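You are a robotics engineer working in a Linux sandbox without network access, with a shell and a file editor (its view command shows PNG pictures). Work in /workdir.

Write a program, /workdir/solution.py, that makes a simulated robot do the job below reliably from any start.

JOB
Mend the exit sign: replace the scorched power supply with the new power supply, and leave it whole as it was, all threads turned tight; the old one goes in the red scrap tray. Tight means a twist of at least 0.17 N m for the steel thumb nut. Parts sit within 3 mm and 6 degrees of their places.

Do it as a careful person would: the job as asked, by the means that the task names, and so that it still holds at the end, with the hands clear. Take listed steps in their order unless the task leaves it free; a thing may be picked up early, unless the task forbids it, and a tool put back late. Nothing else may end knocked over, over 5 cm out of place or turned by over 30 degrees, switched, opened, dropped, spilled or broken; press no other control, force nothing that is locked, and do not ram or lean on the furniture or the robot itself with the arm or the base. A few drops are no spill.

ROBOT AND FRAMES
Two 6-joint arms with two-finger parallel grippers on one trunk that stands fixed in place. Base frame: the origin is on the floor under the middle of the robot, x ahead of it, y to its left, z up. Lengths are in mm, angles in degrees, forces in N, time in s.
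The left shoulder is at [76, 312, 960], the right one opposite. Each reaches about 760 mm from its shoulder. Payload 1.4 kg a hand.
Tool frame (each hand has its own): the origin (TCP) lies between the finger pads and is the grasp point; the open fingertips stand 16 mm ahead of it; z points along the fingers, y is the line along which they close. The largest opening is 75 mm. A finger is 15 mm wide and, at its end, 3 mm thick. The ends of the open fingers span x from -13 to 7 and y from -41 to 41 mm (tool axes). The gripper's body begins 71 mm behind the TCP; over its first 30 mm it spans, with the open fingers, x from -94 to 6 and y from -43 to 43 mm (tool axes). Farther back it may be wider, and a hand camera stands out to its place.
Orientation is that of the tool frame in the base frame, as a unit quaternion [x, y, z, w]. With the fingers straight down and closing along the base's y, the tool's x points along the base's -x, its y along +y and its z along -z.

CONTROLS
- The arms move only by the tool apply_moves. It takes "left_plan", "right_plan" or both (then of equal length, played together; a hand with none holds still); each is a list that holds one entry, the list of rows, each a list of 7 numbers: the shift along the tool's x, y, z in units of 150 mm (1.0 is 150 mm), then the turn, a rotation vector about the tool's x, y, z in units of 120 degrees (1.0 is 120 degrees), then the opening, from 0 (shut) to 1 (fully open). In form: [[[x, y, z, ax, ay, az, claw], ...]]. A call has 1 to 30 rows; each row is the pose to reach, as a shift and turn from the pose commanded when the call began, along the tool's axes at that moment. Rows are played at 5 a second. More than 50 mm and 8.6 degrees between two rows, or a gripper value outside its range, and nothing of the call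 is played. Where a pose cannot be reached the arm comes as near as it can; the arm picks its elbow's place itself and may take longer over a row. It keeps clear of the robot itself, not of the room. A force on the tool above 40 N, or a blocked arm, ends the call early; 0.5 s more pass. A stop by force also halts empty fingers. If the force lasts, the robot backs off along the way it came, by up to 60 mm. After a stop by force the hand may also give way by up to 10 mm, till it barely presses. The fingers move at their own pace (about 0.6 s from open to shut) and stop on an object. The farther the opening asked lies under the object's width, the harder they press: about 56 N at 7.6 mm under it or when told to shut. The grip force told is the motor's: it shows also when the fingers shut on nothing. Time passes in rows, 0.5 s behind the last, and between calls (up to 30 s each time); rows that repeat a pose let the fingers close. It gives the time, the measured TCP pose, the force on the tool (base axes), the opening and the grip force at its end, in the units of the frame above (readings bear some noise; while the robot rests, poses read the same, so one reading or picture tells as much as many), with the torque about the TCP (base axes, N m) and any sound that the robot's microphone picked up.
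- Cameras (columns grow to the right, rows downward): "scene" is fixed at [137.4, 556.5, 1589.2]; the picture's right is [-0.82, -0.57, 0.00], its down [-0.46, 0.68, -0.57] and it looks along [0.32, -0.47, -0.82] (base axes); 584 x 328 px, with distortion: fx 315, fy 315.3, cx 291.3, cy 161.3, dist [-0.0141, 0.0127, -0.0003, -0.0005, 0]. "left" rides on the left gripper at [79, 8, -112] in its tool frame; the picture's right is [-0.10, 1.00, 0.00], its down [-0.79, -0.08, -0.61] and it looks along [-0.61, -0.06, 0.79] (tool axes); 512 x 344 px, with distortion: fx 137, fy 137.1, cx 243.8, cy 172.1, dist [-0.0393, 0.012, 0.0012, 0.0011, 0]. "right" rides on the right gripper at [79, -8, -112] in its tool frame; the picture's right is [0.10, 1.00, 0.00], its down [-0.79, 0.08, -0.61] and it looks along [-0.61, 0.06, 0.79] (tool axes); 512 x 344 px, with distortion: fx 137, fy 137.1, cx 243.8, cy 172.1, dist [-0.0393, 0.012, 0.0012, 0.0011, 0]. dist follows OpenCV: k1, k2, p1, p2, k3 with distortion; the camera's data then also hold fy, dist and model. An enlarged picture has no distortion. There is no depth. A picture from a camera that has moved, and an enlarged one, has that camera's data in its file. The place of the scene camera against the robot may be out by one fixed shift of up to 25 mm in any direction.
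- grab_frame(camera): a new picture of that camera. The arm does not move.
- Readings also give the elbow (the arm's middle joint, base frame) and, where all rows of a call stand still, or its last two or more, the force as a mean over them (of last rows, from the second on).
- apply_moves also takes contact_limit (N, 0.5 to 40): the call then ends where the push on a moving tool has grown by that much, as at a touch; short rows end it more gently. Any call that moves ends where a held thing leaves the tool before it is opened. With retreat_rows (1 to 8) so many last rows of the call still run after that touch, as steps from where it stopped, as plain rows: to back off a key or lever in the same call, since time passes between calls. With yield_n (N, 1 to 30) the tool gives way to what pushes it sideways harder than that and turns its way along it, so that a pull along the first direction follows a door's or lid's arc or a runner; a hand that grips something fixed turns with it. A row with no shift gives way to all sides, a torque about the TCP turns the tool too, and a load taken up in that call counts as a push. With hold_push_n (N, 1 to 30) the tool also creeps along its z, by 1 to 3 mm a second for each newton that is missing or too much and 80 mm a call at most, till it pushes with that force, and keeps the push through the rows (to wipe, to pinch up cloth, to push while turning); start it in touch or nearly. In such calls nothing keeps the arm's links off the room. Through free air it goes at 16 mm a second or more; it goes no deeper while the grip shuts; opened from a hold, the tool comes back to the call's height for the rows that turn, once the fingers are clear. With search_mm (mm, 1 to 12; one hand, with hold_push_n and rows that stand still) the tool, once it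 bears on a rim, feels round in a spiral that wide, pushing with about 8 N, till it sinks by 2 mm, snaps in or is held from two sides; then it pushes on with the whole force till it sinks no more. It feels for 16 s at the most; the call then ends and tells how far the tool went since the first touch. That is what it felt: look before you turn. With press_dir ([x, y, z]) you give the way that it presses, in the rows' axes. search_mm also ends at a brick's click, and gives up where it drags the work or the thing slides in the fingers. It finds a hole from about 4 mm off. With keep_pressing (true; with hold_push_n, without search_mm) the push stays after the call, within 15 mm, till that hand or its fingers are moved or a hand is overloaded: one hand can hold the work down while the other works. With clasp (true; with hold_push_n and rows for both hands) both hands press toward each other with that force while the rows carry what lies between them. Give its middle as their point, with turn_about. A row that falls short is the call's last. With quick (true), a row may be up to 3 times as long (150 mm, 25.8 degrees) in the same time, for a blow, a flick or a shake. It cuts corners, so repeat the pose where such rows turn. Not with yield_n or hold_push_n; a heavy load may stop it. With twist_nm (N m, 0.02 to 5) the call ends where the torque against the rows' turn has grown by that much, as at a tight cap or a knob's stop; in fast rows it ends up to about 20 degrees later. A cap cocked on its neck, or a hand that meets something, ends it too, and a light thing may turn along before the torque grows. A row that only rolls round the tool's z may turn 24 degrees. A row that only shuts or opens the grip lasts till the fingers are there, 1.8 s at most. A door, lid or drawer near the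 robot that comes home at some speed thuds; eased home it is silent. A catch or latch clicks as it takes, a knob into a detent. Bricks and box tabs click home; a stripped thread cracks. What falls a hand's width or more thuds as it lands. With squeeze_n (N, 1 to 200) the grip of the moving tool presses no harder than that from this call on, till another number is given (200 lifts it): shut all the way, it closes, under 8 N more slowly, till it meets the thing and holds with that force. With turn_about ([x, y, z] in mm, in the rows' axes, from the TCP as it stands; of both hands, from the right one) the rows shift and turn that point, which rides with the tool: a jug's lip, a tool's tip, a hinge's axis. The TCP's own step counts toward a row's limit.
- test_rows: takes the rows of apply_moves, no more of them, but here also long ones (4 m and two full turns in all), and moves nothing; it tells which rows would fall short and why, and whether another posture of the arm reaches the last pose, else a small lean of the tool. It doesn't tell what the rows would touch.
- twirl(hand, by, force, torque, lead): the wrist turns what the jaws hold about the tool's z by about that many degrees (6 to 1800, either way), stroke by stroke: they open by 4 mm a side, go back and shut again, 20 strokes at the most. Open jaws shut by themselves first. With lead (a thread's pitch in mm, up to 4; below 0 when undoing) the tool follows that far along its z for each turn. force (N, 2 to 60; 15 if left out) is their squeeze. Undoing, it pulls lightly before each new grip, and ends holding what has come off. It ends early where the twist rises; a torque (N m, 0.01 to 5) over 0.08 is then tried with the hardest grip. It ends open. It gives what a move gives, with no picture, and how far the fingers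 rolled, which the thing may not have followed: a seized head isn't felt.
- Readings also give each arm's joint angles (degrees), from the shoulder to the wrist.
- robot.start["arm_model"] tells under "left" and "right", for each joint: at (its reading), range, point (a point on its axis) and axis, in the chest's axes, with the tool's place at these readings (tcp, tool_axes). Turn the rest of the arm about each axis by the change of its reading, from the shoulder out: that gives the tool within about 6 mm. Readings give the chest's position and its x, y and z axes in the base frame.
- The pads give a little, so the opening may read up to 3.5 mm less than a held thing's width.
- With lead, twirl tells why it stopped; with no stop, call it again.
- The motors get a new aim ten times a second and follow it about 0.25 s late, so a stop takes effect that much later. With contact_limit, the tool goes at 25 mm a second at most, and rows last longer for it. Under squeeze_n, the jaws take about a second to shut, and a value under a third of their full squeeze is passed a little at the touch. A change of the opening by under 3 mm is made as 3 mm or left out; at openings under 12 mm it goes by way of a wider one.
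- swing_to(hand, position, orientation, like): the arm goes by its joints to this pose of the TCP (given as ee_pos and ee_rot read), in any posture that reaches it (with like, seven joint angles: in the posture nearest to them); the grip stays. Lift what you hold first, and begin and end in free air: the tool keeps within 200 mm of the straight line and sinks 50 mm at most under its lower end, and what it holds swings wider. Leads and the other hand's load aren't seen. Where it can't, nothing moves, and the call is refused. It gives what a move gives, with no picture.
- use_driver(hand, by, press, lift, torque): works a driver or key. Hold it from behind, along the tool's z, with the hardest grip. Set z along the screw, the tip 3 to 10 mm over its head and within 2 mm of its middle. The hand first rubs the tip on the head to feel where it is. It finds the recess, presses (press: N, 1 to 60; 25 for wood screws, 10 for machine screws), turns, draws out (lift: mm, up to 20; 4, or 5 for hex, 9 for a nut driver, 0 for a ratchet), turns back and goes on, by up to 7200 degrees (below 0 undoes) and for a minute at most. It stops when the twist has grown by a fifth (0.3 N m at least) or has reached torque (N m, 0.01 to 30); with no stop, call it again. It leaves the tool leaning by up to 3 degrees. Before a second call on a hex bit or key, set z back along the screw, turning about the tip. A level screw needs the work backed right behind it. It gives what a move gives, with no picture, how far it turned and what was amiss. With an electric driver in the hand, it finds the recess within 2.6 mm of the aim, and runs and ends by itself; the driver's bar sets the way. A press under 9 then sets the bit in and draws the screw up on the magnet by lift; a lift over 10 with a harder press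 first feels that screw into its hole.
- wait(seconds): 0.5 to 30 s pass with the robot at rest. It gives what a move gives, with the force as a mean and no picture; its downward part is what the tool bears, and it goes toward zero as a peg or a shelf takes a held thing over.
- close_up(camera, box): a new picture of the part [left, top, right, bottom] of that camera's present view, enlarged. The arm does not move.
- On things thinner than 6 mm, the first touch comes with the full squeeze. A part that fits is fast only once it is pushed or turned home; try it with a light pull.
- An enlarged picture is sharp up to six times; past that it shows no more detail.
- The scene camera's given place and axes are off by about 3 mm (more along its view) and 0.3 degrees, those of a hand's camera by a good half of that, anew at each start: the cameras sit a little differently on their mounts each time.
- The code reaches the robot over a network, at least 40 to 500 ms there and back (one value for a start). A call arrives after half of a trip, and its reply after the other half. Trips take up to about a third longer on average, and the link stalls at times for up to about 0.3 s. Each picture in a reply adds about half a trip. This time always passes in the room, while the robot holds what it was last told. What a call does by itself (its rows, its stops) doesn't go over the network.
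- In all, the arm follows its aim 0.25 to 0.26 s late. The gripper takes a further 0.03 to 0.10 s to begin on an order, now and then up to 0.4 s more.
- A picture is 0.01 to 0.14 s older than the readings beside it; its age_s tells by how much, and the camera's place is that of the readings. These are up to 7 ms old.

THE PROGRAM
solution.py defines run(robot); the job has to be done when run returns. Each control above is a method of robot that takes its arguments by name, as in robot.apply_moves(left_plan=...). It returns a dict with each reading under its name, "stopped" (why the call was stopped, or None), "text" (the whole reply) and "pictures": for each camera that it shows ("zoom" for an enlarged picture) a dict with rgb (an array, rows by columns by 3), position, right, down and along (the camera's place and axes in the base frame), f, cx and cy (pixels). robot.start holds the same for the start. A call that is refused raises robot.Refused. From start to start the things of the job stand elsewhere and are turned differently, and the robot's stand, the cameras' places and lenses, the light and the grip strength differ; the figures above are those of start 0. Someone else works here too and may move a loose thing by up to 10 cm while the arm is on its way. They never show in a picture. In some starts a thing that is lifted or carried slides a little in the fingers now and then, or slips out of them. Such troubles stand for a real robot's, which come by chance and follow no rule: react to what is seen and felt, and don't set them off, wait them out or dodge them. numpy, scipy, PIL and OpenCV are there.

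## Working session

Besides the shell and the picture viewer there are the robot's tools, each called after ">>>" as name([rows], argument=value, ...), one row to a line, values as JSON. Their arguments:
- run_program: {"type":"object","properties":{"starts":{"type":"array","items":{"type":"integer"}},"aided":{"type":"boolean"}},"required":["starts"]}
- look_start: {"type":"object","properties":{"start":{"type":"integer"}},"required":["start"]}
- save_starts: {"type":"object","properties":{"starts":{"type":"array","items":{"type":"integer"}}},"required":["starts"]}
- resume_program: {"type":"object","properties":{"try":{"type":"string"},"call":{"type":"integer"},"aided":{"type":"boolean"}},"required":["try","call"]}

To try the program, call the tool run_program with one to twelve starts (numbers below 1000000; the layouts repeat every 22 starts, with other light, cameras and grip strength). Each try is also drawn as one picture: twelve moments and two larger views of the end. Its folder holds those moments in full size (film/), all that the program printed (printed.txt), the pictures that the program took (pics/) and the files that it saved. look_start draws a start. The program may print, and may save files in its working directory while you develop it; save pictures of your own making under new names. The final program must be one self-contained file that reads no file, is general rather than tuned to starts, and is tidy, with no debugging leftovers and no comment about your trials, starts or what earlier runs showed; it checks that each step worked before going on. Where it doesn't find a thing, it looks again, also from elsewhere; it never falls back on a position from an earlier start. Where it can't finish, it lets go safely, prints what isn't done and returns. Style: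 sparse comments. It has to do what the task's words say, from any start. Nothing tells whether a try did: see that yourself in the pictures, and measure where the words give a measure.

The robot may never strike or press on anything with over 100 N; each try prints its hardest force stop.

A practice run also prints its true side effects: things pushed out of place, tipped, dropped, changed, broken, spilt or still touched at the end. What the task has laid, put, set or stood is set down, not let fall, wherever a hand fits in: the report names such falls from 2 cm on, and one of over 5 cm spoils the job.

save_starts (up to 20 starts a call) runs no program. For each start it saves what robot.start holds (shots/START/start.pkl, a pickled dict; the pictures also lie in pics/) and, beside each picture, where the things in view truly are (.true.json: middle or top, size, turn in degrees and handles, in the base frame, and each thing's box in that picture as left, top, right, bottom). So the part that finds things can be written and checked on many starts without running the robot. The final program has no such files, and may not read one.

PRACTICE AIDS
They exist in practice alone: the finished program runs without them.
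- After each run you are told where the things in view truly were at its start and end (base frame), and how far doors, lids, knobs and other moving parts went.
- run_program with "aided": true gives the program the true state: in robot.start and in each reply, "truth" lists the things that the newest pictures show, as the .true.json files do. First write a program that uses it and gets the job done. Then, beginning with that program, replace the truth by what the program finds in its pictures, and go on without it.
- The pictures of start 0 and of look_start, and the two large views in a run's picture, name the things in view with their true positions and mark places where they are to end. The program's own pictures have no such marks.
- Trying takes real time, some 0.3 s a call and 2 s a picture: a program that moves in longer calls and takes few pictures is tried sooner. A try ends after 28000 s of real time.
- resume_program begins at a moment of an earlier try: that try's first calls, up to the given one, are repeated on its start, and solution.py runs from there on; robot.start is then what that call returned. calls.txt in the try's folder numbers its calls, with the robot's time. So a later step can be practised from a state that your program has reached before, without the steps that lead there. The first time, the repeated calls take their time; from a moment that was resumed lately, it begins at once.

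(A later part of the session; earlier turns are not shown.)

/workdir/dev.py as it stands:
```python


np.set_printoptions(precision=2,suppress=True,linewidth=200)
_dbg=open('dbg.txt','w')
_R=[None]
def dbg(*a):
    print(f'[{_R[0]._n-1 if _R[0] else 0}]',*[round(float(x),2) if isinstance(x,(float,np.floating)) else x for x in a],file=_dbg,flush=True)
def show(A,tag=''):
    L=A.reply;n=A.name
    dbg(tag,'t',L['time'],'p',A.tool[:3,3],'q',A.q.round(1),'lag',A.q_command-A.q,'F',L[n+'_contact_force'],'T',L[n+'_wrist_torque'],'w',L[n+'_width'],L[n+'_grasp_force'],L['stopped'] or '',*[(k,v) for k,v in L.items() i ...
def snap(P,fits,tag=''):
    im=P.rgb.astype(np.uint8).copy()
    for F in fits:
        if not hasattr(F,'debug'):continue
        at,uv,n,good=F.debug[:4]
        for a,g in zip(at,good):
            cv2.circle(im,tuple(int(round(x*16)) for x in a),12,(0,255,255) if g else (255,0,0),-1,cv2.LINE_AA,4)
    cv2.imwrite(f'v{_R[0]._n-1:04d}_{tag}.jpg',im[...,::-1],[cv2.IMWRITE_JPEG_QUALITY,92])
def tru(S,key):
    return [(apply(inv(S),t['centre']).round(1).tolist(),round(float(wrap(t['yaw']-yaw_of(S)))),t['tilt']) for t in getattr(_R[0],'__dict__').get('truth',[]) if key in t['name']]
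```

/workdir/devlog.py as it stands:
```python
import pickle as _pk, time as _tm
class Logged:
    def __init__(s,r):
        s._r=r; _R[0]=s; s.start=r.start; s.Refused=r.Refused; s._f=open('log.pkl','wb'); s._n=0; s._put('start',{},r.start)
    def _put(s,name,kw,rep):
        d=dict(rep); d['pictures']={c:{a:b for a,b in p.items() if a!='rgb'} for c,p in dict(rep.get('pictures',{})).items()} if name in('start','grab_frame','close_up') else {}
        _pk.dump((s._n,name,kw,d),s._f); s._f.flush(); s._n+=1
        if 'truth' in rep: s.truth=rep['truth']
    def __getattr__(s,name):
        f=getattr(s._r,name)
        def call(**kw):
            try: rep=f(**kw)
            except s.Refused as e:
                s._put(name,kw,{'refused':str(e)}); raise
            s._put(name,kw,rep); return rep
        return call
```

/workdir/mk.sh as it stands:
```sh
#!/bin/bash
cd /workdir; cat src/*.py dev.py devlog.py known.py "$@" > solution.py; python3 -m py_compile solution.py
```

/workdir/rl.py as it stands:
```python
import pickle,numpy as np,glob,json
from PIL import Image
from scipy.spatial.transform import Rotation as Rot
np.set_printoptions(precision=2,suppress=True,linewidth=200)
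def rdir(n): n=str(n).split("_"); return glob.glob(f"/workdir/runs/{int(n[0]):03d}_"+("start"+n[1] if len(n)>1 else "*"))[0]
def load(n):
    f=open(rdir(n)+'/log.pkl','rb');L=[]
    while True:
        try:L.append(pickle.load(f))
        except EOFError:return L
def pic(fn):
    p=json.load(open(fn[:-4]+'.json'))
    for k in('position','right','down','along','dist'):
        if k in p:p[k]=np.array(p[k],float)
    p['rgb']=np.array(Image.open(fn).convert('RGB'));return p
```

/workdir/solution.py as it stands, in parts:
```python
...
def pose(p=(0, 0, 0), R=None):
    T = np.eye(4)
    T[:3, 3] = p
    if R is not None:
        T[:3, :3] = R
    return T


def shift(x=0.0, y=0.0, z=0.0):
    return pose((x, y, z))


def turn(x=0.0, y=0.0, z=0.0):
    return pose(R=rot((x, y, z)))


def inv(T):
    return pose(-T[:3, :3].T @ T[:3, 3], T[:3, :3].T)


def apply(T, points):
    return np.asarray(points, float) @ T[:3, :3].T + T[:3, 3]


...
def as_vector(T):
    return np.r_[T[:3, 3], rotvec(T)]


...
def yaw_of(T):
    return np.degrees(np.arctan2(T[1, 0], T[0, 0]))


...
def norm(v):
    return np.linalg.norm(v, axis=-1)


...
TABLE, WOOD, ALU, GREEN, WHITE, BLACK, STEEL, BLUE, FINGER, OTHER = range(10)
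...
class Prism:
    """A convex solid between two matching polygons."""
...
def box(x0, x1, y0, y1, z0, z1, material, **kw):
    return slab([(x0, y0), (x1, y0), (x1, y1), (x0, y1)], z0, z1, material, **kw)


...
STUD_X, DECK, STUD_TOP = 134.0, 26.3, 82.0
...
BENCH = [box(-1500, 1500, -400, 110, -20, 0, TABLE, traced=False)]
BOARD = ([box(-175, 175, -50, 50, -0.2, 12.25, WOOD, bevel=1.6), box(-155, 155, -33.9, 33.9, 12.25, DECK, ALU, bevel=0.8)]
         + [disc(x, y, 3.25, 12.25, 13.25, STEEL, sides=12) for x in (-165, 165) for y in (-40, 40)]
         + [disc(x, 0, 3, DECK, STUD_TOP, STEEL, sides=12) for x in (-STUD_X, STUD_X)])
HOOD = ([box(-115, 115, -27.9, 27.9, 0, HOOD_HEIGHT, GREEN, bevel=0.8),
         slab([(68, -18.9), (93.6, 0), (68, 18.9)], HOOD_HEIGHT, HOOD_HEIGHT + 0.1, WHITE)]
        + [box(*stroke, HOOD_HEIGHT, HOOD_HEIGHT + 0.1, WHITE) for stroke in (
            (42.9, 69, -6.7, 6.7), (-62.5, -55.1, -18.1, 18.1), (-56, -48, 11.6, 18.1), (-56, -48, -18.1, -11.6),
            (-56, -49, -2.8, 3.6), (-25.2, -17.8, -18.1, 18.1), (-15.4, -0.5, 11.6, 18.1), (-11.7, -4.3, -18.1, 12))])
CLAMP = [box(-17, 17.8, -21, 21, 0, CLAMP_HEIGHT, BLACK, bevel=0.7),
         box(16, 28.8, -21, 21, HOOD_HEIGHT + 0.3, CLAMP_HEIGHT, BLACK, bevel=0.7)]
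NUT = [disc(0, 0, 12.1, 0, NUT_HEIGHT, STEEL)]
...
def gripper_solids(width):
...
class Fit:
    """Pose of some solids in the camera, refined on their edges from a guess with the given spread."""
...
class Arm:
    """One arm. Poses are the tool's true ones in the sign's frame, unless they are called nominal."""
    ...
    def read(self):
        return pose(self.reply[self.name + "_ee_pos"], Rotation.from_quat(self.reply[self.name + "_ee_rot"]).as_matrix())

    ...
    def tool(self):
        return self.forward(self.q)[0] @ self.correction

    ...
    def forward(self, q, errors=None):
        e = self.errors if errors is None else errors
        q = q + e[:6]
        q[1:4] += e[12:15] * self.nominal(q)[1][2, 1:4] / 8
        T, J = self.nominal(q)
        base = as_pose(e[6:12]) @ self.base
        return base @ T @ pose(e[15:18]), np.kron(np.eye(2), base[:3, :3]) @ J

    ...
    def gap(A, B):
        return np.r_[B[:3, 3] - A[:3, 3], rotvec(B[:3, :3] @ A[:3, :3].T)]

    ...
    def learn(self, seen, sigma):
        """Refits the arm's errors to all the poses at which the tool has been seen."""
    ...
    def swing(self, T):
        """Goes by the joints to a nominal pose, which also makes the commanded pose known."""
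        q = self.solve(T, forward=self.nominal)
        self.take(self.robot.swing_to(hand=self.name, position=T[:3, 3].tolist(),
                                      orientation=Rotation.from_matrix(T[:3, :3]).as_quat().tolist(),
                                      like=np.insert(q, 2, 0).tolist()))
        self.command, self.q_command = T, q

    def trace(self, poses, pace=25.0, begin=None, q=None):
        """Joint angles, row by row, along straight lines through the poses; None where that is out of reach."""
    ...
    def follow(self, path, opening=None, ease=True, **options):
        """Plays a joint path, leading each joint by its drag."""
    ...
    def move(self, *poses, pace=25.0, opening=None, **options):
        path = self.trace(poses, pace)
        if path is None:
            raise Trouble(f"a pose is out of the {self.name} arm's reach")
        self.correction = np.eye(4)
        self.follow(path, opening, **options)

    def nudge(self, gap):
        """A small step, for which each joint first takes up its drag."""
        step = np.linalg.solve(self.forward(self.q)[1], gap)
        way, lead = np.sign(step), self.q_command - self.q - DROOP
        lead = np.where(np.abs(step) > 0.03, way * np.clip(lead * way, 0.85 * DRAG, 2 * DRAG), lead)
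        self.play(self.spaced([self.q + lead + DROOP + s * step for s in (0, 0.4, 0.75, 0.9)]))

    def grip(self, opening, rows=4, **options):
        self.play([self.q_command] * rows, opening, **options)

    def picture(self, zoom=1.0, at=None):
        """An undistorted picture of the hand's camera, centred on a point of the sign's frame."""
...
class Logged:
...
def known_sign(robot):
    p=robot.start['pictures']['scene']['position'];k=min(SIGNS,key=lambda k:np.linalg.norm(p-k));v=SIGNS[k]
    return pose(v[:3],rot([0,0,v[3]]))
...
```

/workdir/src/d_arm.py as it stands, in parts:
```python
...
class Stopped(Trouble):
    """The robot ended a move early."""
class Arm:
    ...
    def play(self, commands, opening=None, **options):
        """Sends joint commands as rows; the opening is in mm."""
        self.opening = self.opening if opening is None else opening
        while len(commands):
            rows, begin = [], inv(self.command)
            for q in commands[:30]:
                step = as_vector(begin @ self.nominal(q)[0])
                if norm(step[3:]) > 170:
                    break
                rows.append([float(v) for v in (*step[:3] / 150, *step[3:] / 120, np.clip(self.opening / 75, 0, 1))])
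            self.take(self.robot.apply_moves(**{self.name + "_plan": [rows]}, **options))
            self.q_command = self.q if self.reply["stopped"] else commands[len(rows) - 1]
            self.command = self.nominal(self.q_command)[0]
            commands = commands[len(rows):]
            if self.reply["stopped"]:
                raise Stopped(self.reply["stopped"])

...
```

View /workdir/tmp/m1.png

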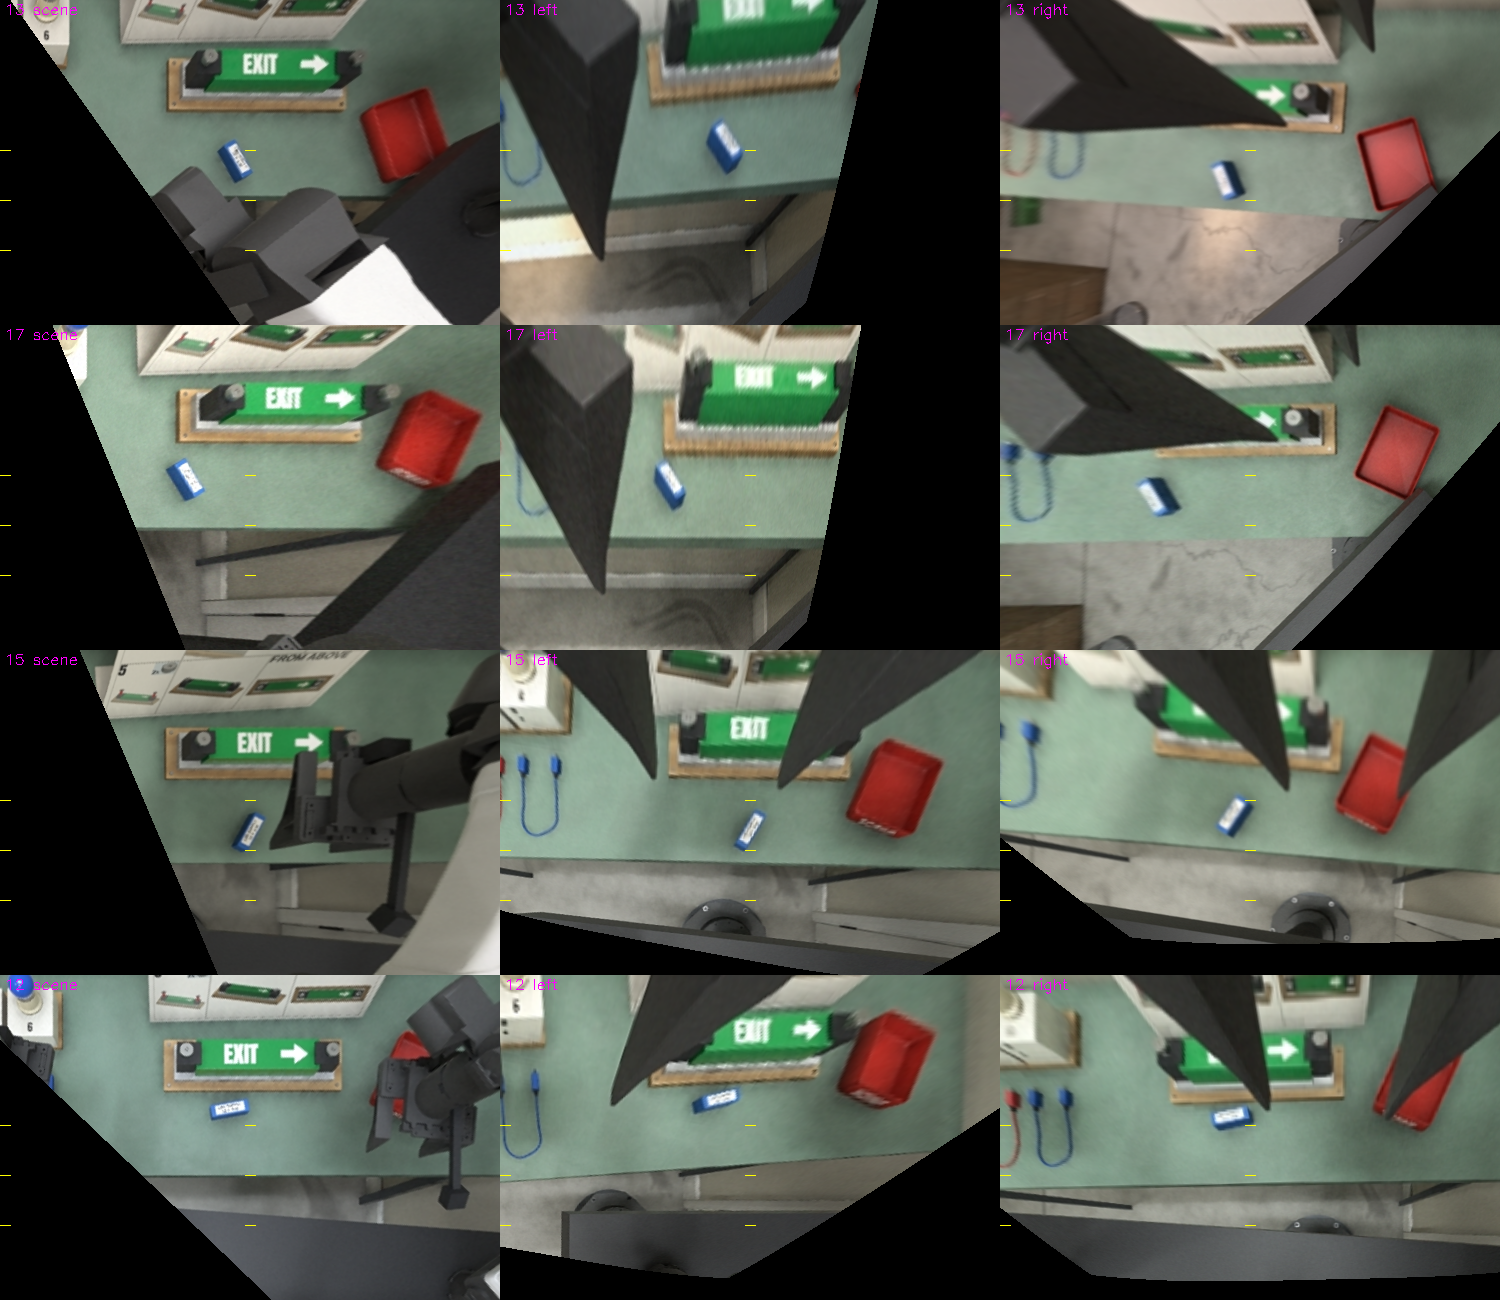

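```bash
cd /workdir
cat >> dev.py <<'E'
def _plain(o,memo):
    if isinstance(o,Logged):return ('@robot',)
    if isinstance(o,list):
        for k in('HOOD','CLAMP','NUT','SUPPLY','SCORCHED','TRAY'):
            if o is globals().get(k):return ('@g',k)
        return [_plain(x,memo) for x in o]
    if isinstance(o,tuple):return ('@t',[_plain(x,memo) for x in o])
    if isinstance(o,dict):return {k:_plain(v,memo) for k,v in o.items() if k not in('pictures','truth')}
    if hasattr(o,'__dict__') and type(o).__name__ in globals():
        if id(o) in memo:return ('@ref',id(o))
        memo[id(o)]=1
        return ('@o',type(o).__name__,id(o),{k:_plain(v,memo) for k,v in o.__dict__.items() if k not in('rgb','features','debug')})
    return o
def _unplain(o,robot,memo):
    if isinstance(o,list):return [_unplain(x,robot,memo) for x in o]
    if isinstance(o,dict):return {k:_unplain(v,robot,memo) for k,v in o.items()}
    if isinstance(o,tuple):
        if o[0]=='@robot':return robot
        if o[0]=='@g':return globals()[o[1]]
        if o[0]=='@t':return tuple(_unplain(x,robot,memo) for x in o[1])
        if o[0]=='@ref':return memo[o[1]]
        x=memo[o[2]]=object.__new__(globals()[o[1]]);x.__dict__.update({k:_unplain(v,robot,memo) for k,v in o[3].items()});return x
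    return o
def ckpt(tag,state):
    _pk.dump((_R[0]._n,_plain(state,{})),open(f'ck_{_R[0]._n-1}_{tag}.pkl','wb'));dbg('CKPT',tag)
def restore(robot):
    import base64,zlib
    n,s=_pk.loads(zlib.decompress(base64.b64decode(CKPT)));robot._n=n;return _unplain(s,robot,{})
E
cat > ck.py <<'E'
import sys,glob,base64,zlib
from rl import rdir
f=glob.glob(rdir(sys.argv[1])+f'/ck_*{sys.argv[2]}*.pkl')[0]
open('/workdir/solution.py','a').write('\nCKPT=%r\n'%base64.b64encode(zlib.compress(open(f,'rb').read())).decode());print(f)
E
cat > exbase.py <<'E'
FINGERS_DOWN=pose(R=np.array([[0,-1,0],[-1,0,0],[0,0,-1.]]))
def hand(p,yaw,pitch): return pose(p)@turn(z=yaw)@FINGERS_DOWN@turn(y=-pitch)
PARTS={'hood':[HOOD,shift(0,0,DECK)],'cl':[CLAMP,shift(-134,0,DECK)],'cr':[CLAMP,shift(134,0,DECK)@turn(z=180)],'nl':[NUT,shift(-134,0,67)],'nr':[NUT,shift(134,0,67)]}
HELD={}
def look(A,at,zoom=2,first=False,tag='',learn=True):
    A.correction=A.correction if first else np.eye(4)
    P=A.picture(zoom,at);T=inv(A.tool@A.mount)
    oth=[(BENCH,T),(gripper_solids(A.width),inv(A.mount))]
    held=HELD.get(A.name,(None,))
    if held[0]:oth.append((PARTS[held[0]][0],inv(A.mount)@held[1]))
    sol=BOARD+[Prism(*apply(Tp,s.corners).reshape(2,-1,3),s.material,s.bevel,traced=first) for k,(S_,Tp) in PARTS.items() if k!=held[0] for s in S_]
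    F=Fit(P,sol,T,[10,10,10,4,4,4] if first else [1.5,1.5,1.5,.3,.3,.3],oth,reaches=(30,20,12,8,4,2) if first else (12,6,3,2),pivot=pose(A.tool[:3,3]))
    seen=inv(F.T)@inv(A.mount);g=A.gap(A.forward(A.q)[0],seen)
    if F.share>0.5 and learn:A.learn(seen,F.sigma*2+[.2,.2,.2,.05,.05,.05])
    A.correction=inv(A.forward(A.q)[0])@seen
    snap(P,[F],tag);A.info=(round(float(F.share),2),F.count,F.sigma,g);A.P=P
    return seen
def setup(robot,name,S):
    A=Arm(robot,name);A.base=inv(S);s=-1 if name=='left' else 1
    A.swing(S@hand((s*150,-130,170),s*20,20))
    P=A.picture(3,apply(A.tool,[0,0,-5]))
    F=Fit(P,gripper_solids(A.width),inv(A.mount),[2,2,2,.15,.15,.15],[([box(-5000,5000,-5000,5000,900,910,WHITE,traced=False)],np.eye(4))],reaches=(14,8,4,2))
    dbg('mount',as_vector(A.mount@F.T),F.share);A.mount=inv(F.T);snap(P,[F],'fingers')
    look(A,(0,0,30),2,True);dbg(*A.info)
    A.move(hand((s*140,0,130),s*20,25));look(A,(s*100,0,30),1.6,True);dbg(*A.info)
    return A
PAD=shift(0,0,-10)
def padhand(p,yaw,pitch): return hand(p,yaw,pitch)@PAD
def servo(A,T,at,tol=0.8,n=3,zoom=2):
    E=[]
    for k in range(n+1):
        g=A.gap(look(A,at,zoom,learn=k==0),T);E.append(g[:3].round(1))
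        if norm(g[:3])<tol or k==n:break
        A.nudge(g*[1,1,1,0,0,0])
    dbg('servo',*E,*A.info)
def hold(A,k): HELD[A.name]=(k,inv(A.tool)@PARTS[k][1])
def drop(A,w):
    k,G=HELD.pop(A.name);T=A.tool@G;PARTS[k][1]=pose(T[:3,3])@turn(z=yaw_of(T));A.grip(w,4)
def put(A,T,w,up=60):
    G=inv(HELD[A.name][1])
    A.move(shift(z=up)@T@G,shift(z=10)@T@G)
    for z in(5,2,0,-2,-4):
        A.move(shift(z=z)@T@G);show(A,f'put{z} {(A.tool@inv(G))[2,3]-T[2,3]:.1f}')
    drop(A,w);A.move(shift(z=up)@T@G)
E
cat > ex3.py <<'E'
def run(robot):
    robot=Logged(robot);S=known_sign(robot)
    arms={}
    for name,s in(('left',-1),('right',1)):
        A=arms[name]=setup(robot,name,S);X=s*134
        yo=s*90
        y0,y1=(-45,95) if s>0 else (-95,45)
        for y in (s*25,yo):
            A.move(padhand((X,0,100),y,25));look(A,(s*125,0,40),2);dbg(*A.info)
        z=77.5
        A.move(padhand((X,0,z),yo,25),pace=8,opening=40)
        servo(A,padhand((X,0,z),yo,25),(s*125,0,50))
        sweep=lambda a,b,z:A.follow(A.trace([padhand((X,0,z),y,25) for y in np.linspace(a,b,int(abs(b-a)/6.4)+2)[1:]]))
        sweep(yo,y0,z)
        for k in range(22):
            A.grip(0,4,squeeze_n=30)
            sweep(y0,y1,z);z0=A.tool[2,3]
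            if k>12:
                A.follow(A.trace([padhand((X,0,z+8),y1,25)]))
                if A.tool[2,3]-z0>5:
                    dbg('free',k);break
                A.follow(A.trace([padhand((X,0,z),y1,25)]))
            A.grip(36,2)
            z+=0.39
            sweep(y1,y0,z)
        n='n'+name[0];PARTS[n][1]=shift(X,0,73+A.tool[2,3]-z0);hold(A,n)
        A.move(padhand((X,0,z+35),y1,25));A.picture(5,apply(A.tool,[0,0,10]));dbg(tru(S,'nut'),tru(S,'clamp'))
        put(A,shift(s*150,-175,0)@turn(z=s*25-y1),40,110)
        look(A,(s*150,-130,0),1.5);dbg(*A.info,tru(S,'nut'))
        T=padhand((X,0,56),yo,25)
        A.move(shift(z=50)@T,opening=66);look(A,(s*125,0,40));A.move(T,pace=8);servo(A,T,(s*125,0,40))
        A.grip(0,5,squeeze_n=30);show(A,'clamp');c='c'+name[0];hold(A,c)
        for dz in(5,10,20,30,40,50,60,75):
            A.move(shift(z=dz)@T,pace=5);show(A,f'lift{dz}')
        look(A,(s*125,0,70));dbg(*A.info,tru(S,'clamp'))
        put(A,shift(s*150,-100,0)@turn(z=90+s*90),66,100)
        look(A,(s*150,-100,0),1.5);A.picture(5,(s*150,-100,30));dbg(*A.info,tru(S,'clamp'))
        A.move(hand((s*200,-130,200),s*50,10),opening=75);look(A,(0,0,30))
    A,B=arms['left'],arms['right']
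    ckpt('hood',(arms,PARTS,HELD))
    T=padhand((-10,0,50),-90,25)
    A.move(shift(z=50)@T);look(A,(0,0,40));dbg(*A.info);A.move(T,pace=8);look(A,(0,0,40));dbg(*A.info)
    A.grip(0,5,squeeze_n=20);show(A,'hood');hold(A,'hood')
    for dz in(5,10,20,30,70):
        A.move(shift(z=dz)@T,pace=5);show(A,f'lift{dz}');B.picture(3,(0,0,50))
    put(A,shift(0,-160,0),75,100)
    A.move(hand((-200,-130,200),-50,10));look(A,(0,0,30));dbg(*A.info,tru(S,'hood'),tru(S,'supply'))
    ckpt('open',(arms,PARTS,HELD))
    for p,y,pi in(((0,20,110),0,0),((0,-40,90),0,30),((-30,0,110),-90,10)):
        A.move(hand(p,y,pi));look(A,(0,0,30),1.3);dbg(*A.info)
        for at in((-80,0,26),(0,0,26),(80,0,26)):A.picture(4,at)
    A.move(hand((-200,-130,200),-50,10))
    dbg([(t['name'],apply(inv(S),t.get('centre',t.get('top'))),t.get('size')) for t in robot.truth])
E
./mk.sh exbase.py ex3.py
```

```text
(no output)
```

>>> run_program(starts=[3], aided=true)

```text
start 3: the program crashed; ended at 297 s after 117 calls; force stops 1, the hardest at 45 N; side effects: none; picture: runs/012_start3/film.png
truly, at the start (base frame, mm): green sign hood middle [484.0, 106.0, 790.0], turned -83.0 degrees; black end clamp middle [470.0, 233.0, 793.0], turned -83.0 degrees; black end clamp middle [499.0, -21.0, 793.0], turned 97.0 degrees; new power supply middle [465.0, 407.0, 758.0], turned 77.0 degrees; steel thumb nut middle [469.0, 239.0, 821.0], turned -83.0 degrees; steel thumb nut middle [500.0, -27.0, 821.0], turned -83.0 degrees; scrap tray top [601.0, -185.0, 750.0], turned -77.0 degrees; blue plug lead middle [315.0, 522.0, 749.0]; blue barrel plug middle [405.0, 499.0, 753.0], turned -83.0 degrees; red plug lead middle [302.0, 636.0, 749.0]; blue barrel plug middle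 [397.0, 565.0, 753.0], turned -83.0 degrees; red barrel plug middle [392.0, 613.0, 753.0], turned -83.0 degrees; red barrel plug middle [384.0, 679.0, 753.0], turned -83.0 degrees; red scrap tray middle [601.0, -185.0, 761.0], turned -77.0 degrees
truly, at the end (base frame, mm): 
Traceback (most recent call last):
  File "solution.py", line 696, in run
    put(A,shift(s*150,-100,0)@turn(z=90+s*90),66,100)
    ~~~^^^^^^^^^^^^^^^^^^^^^^^^^^^^^^^^^^^^^^^^^^^^^^
  File "solution.py", line 657, in put
    A.move(shift(z=up)@T@G,shift(z=10)@T@G)
    ~~~~~~^^^^^^^^^^^^^^^^^^^^^^^^^^^^^^^^^
  File "solution.py", line 529, in move
    self.follow(path, opening, **options)
    ~~~~~~~~~~~^^^^^^^^^^^^^^^^^^^^^^^^^^
  File "solution.py", line 512, in follow
    self.play(self.spaced(commands), opening, **options)
    ~~~~~~~~~^^^^^^^^^^^^^^^^^^^^^^^^^^^^^^^^^^^^^^^^^^^
  File "solution.py", line 479, in play
    raise Stopped(self.reply["stopped"])
<run_path>.Stopped: stopped in row 4 (left hand): the force on the tool passed its limit at 45 N (the readings are from after the stop); the commanded pose is now the measured one
```

```bash
cd /workdir && R=runs/012_start3; cut -c1-230 $R/dbg.txt; ls $R/*.jpg | tail -3
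```

```text
[2] mount [-0.06 -2.07  0.79 -0.18  0.03  0.11] 0.83
[3] 0.88 229 [0.8  1.47 1.65 0.59 0.2  0.18] [-2.07 -1.97 -0.05  0.08  0.39  0.01]
[5] 0.84 329 [0.21 0.49 0.33 0.23 0.1  0.06] [ 1.83  0.31  0.33 -0.19 -0.06 -0.24]
[7] 0.89 190 [0.21 0.38 0.52 0.24 0.13 0.06] [-1.61  0.57 -0.16  0.1  -0.02  0.11]
[9] 0.95 204 [0.23 0.4  0.3  0.21 0.14 0.05] [ 0.23  0.87 -0.1   0.1  -0.01  0.12]
[17] servo [-0.4  1.2  1.2] [-0.1  1.3  2.1] [0.3 0.3 1.1] [0.2 0.4 1. ] 0.93 138 [0.31 0.31 0.26 0.21 0.24 0.11] [-0.57  0.48 -0.43  0.01  0.08  0.03]
[85] free 15
[87] [([-133.8, 0.8, 116.0], 23, 0), ([133.9, 0.5, 75.0], 0, 0)] [([-127.8, 0.2, 47.0], 0, 0), ([127.8, 0.2, 47.0], -180, 0)]
[89] put5 30.4 t 254.0 p [-153.78 -178.34   50.27] q [ 14.6  -1.1 153.9   2.9  88.2  -3.2] lag [  0.39   7.66   2.98 -10.5    0.35   0.49] F [-0.1, 0.4, 1.4] T [0.03, 0.02, -0.02] w 22.6 25.5 
[90] put2 30.0 t 255.4 p [-153.84 -178.42   49.91] q [ 14.6  -1.  153.9   2.8  88.2  -3.2] lag [  0.39   8.49   3.15 -11.54   0.35   0.49] F [-1.1, -0.4, 0.0] T [0.02, 0.02, 0.02] w 22.6 26.6 
[91] put0 29.0 t 256.9 p [-154.02 -179.44   48.9 ] q [ 14.7  -0.7 153.8   3.   88.3  -3.2] lag [  0.28   8.81   3.38 -12.5    0.25   0.49] F [0.5, 0.4, -0.1] T [-0.01, 0.03, -0.04] w 22.6 25.5 
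[92] put-2 28.7 t 258.3 p [-154.09 -179.74   48.65] q [ 14.7  -0.7 153.9   2.9  88.3  -3.2] lag [  0.27   9.46   3.38 -13.14   0.07   0.49] F [1.2, -0.3, 0.4] T [-0.03, 0.08, 0.02] w 22.6 26.0 
[93] put-4 29.9 t 259.7 p [-153.92 -178.01   49.85] q [ 14.5  -0.6 153.4   3.4  88.1  -3.2] lag [  0.5   10.     4.03 -14.39   0.07   0.52] F [-0.5, -1.5, 1.2] T [0.02, 0.07, 0.06] w 22.6 26.5 
[96] 0.87 91 [0.91 1.13 1.14 0.24 0.18 0.18] [-0.62  0.21  0.33  0.03  0.08  0.07] []
[106] servo [ -0.7  -0.1 -34.1] [ -0.    3.3 -32.3] [  0.3   3.2 -31.4] [  2.5   3.  -30.4] 0.95 160 [0.3  0.34 0.29 0.21 0.2  0.07] [ 0.84  0.57  0.19  0.02  0.08 -0.01]
[107] clamp t 279.6 p [-140.75    0.34   94.21] q [  3.3  36.7  87.5  54.5  65.2 -79.5] lag [ 0.04  2.93  4.71 -6.8  -0.29  0.33] F [0.7, 1.0, 3.1] T [0.03, -0.02, 0.01] w 5.4 30.8 
[108] lift5 t 281.7 p [-139.2    -0.61   95.36] q [  3.7  34.8  90.3  51.4  65.5 -79. ] lag [ 0.15  0.32  4.78 -7.46 -0.67  0.77] F [4.0, -0.1, -3.9] T [0.01, -0.09, -0.07] w 5.4 30.3 
[109] lift10 t 283.7 p [-140.3    -0.45   95.03] q [  3.6  35.4  89.5  52.3  65.5 -79. ] lag [-0.05  0.84  5.17 -7.43 -0.69  0.8 ] F [2.5, 0.5, -1.3] T [0.03, -0.02, -0.02] w 5.4 30.1 
[110] lift20 t 285.3 p [-140.48   -1.06   96.21] q [  3.8  35.4  89.2  52.9  66.  -79. ] lag [ 0.1  -1.64  4.56 -6.13 -1.2   0.76] F [3.2, -0.7, -10.5] T [-0.01, -0.14, 0.0] w 5.4 30.4 
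[111] lift30 t 286.6 p [-141.54   -1.44   96.7 ] q [  3.7  35.4  89.   53.3  66.1 -79. ] lag [-0.2  -2.56  3.71 -4.61 -1.28  0.76] F [0.9, -0.8, -16.9] T [0.01, -0.04, 0.04] w 5.4 30.9 
[112] lift40 t 288.0 p [-141.57   -1.33   97.18] q [  3.8  35.7  88.4  54.   66.3 -79.3] lag [-0.29 -3.64  3.18 -3.37 -1.49  1.07] F [0.5, -2.0, -21.5] T [0.03, -0.04, 0.04] w 5.4 30.6 
[113] lift50 t 289.9 p [-141.23   -1.01   98.02] q [  3.9  36.4  86.9  55.6  66.6 -79.6] lag [-0.45 -5.15  3.45 -3.02 -1.78  1.39] F [1.6, -1.7, -21.9] T [0.05, -0.18, -0.01] w 5.4 30.8 
[114] lift60 t 292.1 p [-141.15   -0.91   98.49] q [  4.1  37.   85.9  56.7  67.  -79.7] lag [-0.62 -6.34  3.13 -2.11 -2.17  1.5 ] F [2.2, -2.6, -26.0] T [0.08, -0.14, -0.06] w 5.4 31.4 
[115] lift75 t 294.9 p [-141.11   -0.58   99.51] q [  4.3  38.2  83.5  59.2  67.4 -80.1] lag [-0.79 -8.49  3.25 -0.89 -2.58  1.86] F [5.5, -3.3, -28.5] T [0.12, -0.23, -0.03] w 5.4 31.1 
[116] 0.64 118 [0.62 0.41 0.93 0.24 0.28 0.09] [-0.84  1.21 -1.03  0.04  0.09 -0.28] []
runs/012_start3/v0104_.jpg
runs/012_start3/v0106_.jpg
runs/012_start3/v0116_.jpg
```

View /workdir/runs/012_start3/film.png

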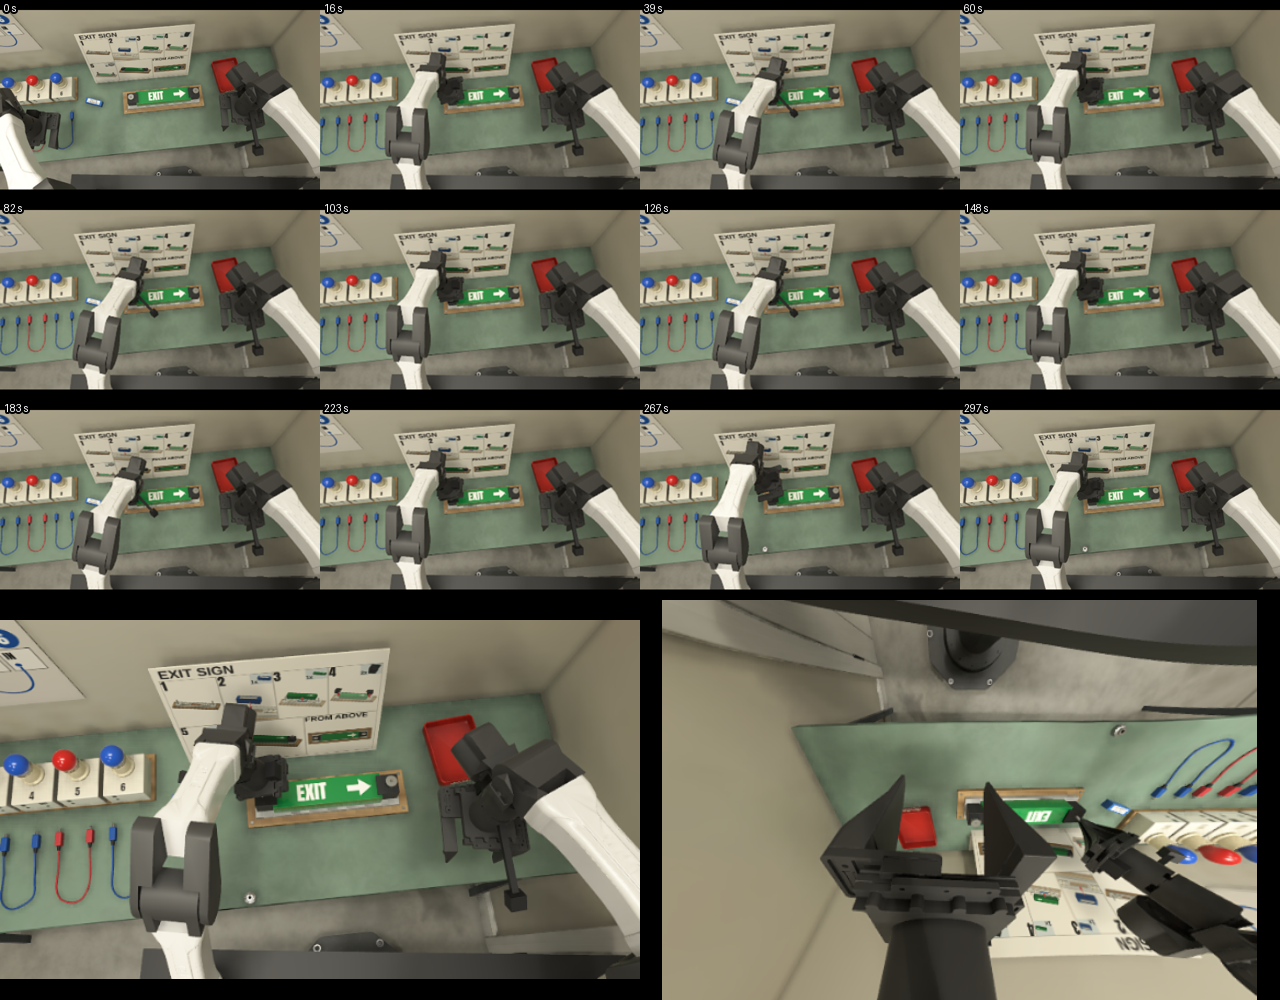

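```bash
cd /workdir && python3 - <<'E'
from rl import *
L=load('12')
for n in(86,88,89,94):
    print(n,L[n][1],{k:v for k,v in L[n][3].items() if k in('stopped',)},list(L[n][3].keys()) if n==88 else '');print(L[n][3]['text'][:900] if n==88 else L[n][3]['text'][:260]);print()
print(L[0][3]['arm_model']['left'])
E
grep -l test_rows runs/*/calls.txt
```

```text
86 apply_moves {'stopped': None} 
time: 248.9
left_ee_pos: [467.9, 234.7, 875.0]
left_ee_rot: [-0.426, 0.879, 0.089, 0.195]
left_contact_force: [3.2, -1.8, -1.6]
left_wrist_torque: [-0.03, 0.01, 0.0]
left_width: 22.6
left_grasp_force: 26.1
left_joint angles: [12.7, 27.8, 0.0, 93.7, 46.8, 111.9

88 apply_moves {'stopped': None} ['stopped', 'text', 'time', 'left_ee_pos', 'left_ee_rot', 'left_contact_force', 'left_wrist_torque', 'left_width', 'left_grasp_force', 'left_joint angles', 'left_elbow', 'left hand out of reach, approached as far as the arm can', 'right_ee_pos', 'right_ee_rot', 'right_contact_force', 'right_wrist_torque', 'right_width', 'right_grasp_force', 'right_joint angles', 'right_elbow', "left joints allow a turn about the tool's z of", 'chest position', 'chest axes', 'truth', 'pictures']
time: 252.8
left_ee_pos: [290.8, 236.9, 796.7]
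left_ee_rot: [0.158, 0.965, -0.037, 0.208]
left_contact_force: [-0.2, 0.1, 1.8]
left_wrist_torque: [0.03, 0.06, 0.05]
left_width: 22.6
left_grasp_force: 25.9
left_joint angles: [14.6, -1.3, 0.0, 153.9, 3.0, 88.0, -3.6]
left_elbow: [74.1, 295.9, 1224.0]
left hand out of reach, approached as far as the arm can: row 15 (row 15: the arm would meet the robot's body; short by 13.0 mm and 0.0 degrees)
right_ee_pos: [309.3, -122.6, 998.5]
right_ee_rot: [-0.001, 1.0, 0.005, 0.0]
right_contact_force: [-0.4, 0.4, -0.3]
right_wrist_torque: [-0.02, -0.01, -0.02]
right_width: 75.0
right_grasp_force: 0.2
right_joint angles: [30.9, 15.5, 0.0, 82.7, 81.5, 89.5, 30.9]
right_elbow: [138.0, -252.9, 1214.0]
left joints allow a turn about the tool's z of: [120.0, 0.0]
chest position: [0.1, -0.0, 960.0]
chest axes: [[1.0, 0.0, 0.0], [0.0, 1.0, 0.0], [0.0, 0.0, 1.0

89 apply_moves {'stopped': None} 
time: 254.0
left_ee_pos: [291.1, 237.0, 796.4]
left_ee_rot: [0.154, 0.965, -0.036, 0.208]
left_contact_force: [-0.1, 0.4, 1.4]
left_wrist_torque: [0.03, 0.02, -0.02]
left_width: 22.6
left_grasp_force: 25.5
left_joint angles: [14.6, -1.1, 0.0, 153.9, 2.9, 88.2,

94 apply_moves {'stopped': None} 
time: 261.3
left_ee_pos: [290.4, 236.8, 795.2]
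left_ee_rot: [0.155, 0.966, -0.036, 0.204]
left_contact_force: [-0.8, 0.3, 1.8]
left_mean force: [0.2, 0.32, 0.78]
left_wrist_torque: [0.04, 0.03, 0.01]
left_width: 39.7
left_grasp_force: 0.0
left_joint angles: [1

{'at': [-38.85, 4.19, 0.01, 96.53, 78.83, 90.47, -38.68], 'range': [[-148.0, 173.0], [-88.0, 118.0], [0.0, 0.0], [2.0, 175.0], [-88.0, 88.0], [2.0, 178.0], [-118.0, 118.0]], 'point': [[60.0, 300.0, -40.9], [75.6, 312.5, 0.0], [75.6, 312.5, 0.0], [90.6, 324.6, 263.3], [286.8, 482.7, 276.7], [318.0, 507.8, 203.0], [287.2, 483.4, 167.4]], 'axis': [[0.0, 0.0, -1.0], [-0.6273, 0.7788, 0.0], [0.0, 0.0, 0.0], [-0.6273, 0.7788, 0.0], [-0.6273, 0.7788, 0.0], [0.7787, 0.6273, 0.0078], [-0.0009, -0.0113, 0.9999]], 'slides': [False, False, False, False, False, False, False], 'tcp': [243.4, 484.8, 36.3], 'tool_axes': [[-1.0, -0.003, -0.0009], [-0.003, 0.9999, 0.0113], [0.0009, 0.0113, -0.9999]]}
runs/005_start3/calls.txt
```

```bash
cd /workdir
python3 - <<'E'
s=open('src/d_arm.py').read()
s=s.replace('''            self.q_command = self.q if self.reply["stopped"] else commands[len(rows) - 1]
''','''            stop = self.reply["stopped"] or next((key for key in self.reply if "out of reach" in key), None)
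            self.q_command = self.q if stop else commands[len(rows) - 1]
''').replace('''            if self.reply["stopped"]:
                raise Stopped(self.reply["stopped"])''','''            if stop:
                raise Stopped(stop)''')
open('src/d_arm.py','w').write(s)
s=open('ex3.py').read()
s=s.replace("shift(s*150,-175,0)@turn(z=s*25-y1)","shift(s*175,-150,0)@turn(z=s*70-y1)")
s=s.replace("        look(A,(s*150,-130,0),1.5);dbg(*A.info,tru(S,'nut'))","        look(A,(s*150,-130,0),1.2);dbg(*A.info,tru(S,'nut'));ckpt('clamp'+name,(arms,PARTS,HELD))")
open('ex3.py','w').write(s)
E
./mk.sh exbase.py ex3.py
```

```text
(no output)
```

>>> run_program(starts=[3], aided=true)

```text
start 3: the program crashed; ended at 651 s after 275 calls; force stops 0; side effects: none; picture: runs/013_start3/film.png
truly, at the start (base frame, mm): green sign hood middle [484.0, 106.0, 790.0], turned -83.0 degrees; black end clamp middle [470.0, 233.0, 793.0], turned -83.0 degrees; black end clamp middle [499.0, -21.0, 793.0], turned 97.0 degrees; new power supply middle [465.0, 407.0, 758.0], turned 77.0 degrees; steel thumb nut middle [469.0, 239.0, 821.0], turned -83.0 degrees; steel thumb nut middle [500.0, -27.0, 821.0], turned -83.0 degrees; scrap tray top [601.0, -185.0, 750.0], turned -77.0 degrees; blue plug lead middle [315.0, 522.0, 749.0]; blue barrel plug middle [405.0, 499.0, 753.0], turned -83.0 degrees; red plug lead middle [302.0, 636.0, 749.0]; blue barrel plug middle [397.0, 565.0, 753.0], turned -83.0 degrees; red barrel plug middle [392.0, 613.0, 753.0], turned -83.0 degrees; red barrel plug middle [384.0, 679.0, 753.0], turned -83.0 degrees; red scrap tray middle [601.0, -185.0, 761.0], turned -77.0 degrees
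truly, at the end (base frame, mm): green sign hood middle [329.0, 89.0, 764.0], turned -84.0 degrees; black end clamp middle [369.0, 237.0, 767.0], turned -83.0 degrees; black end clamp middle [403.0, -50.0, 767.0], turned 94.0 degrees; new power supply middle [465.0, 407.0, 758.0], turned 77.0 degrees; steel thumb nut middle [314.0, 264.0, 754.0], turned -175.0 degrees; steel thumb nut middle [357.0, -86.0, 754.0], turned -80.0 degrees; scorched power supply middle [484.0, 106.0, 779.0], turned -83.0 degrees; scrap tray top [601.0, -185.0, 750.0], turned -77.0 degrees; blue barrel plug middle [405.0, 499.0, 753.0], turned -83.0 degrees; blue plug lead middle [315.0, 522.0, 749.0]; red scrap tray middle [601.0, -185.0, 761.0], turned -77.0 degrees; exit sign leaflet middle [633.0, 208.0, 895.0], turned -84.0 degrees; blue barrel plug middle [397.0, 565.0, 753.0], turned -83.0 degrees; red barrel plug middle [392.0, 613.0, 753.0], turned -83.0 degrees; red plug lead middle [302.0, 636.0, 749.0]; red barrel plug middle [384.0, 679.0, 753.0], turned -83.0 degrees
Traceback (most recent call last):
  File "solution.py", line 711, in run
    A.move(hand(p,y,pi));look(A,(0,0,30),1.3);dbg(*A.info)
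    ~~~~~~^^^^^^^^^^^^^^
  File "solution.py", line 528, in move
    raise Trouble(f"a pose is out of the {self.name} arm's reach")
<run_path>.Trouble: a pose is out of the left arm's reach
```

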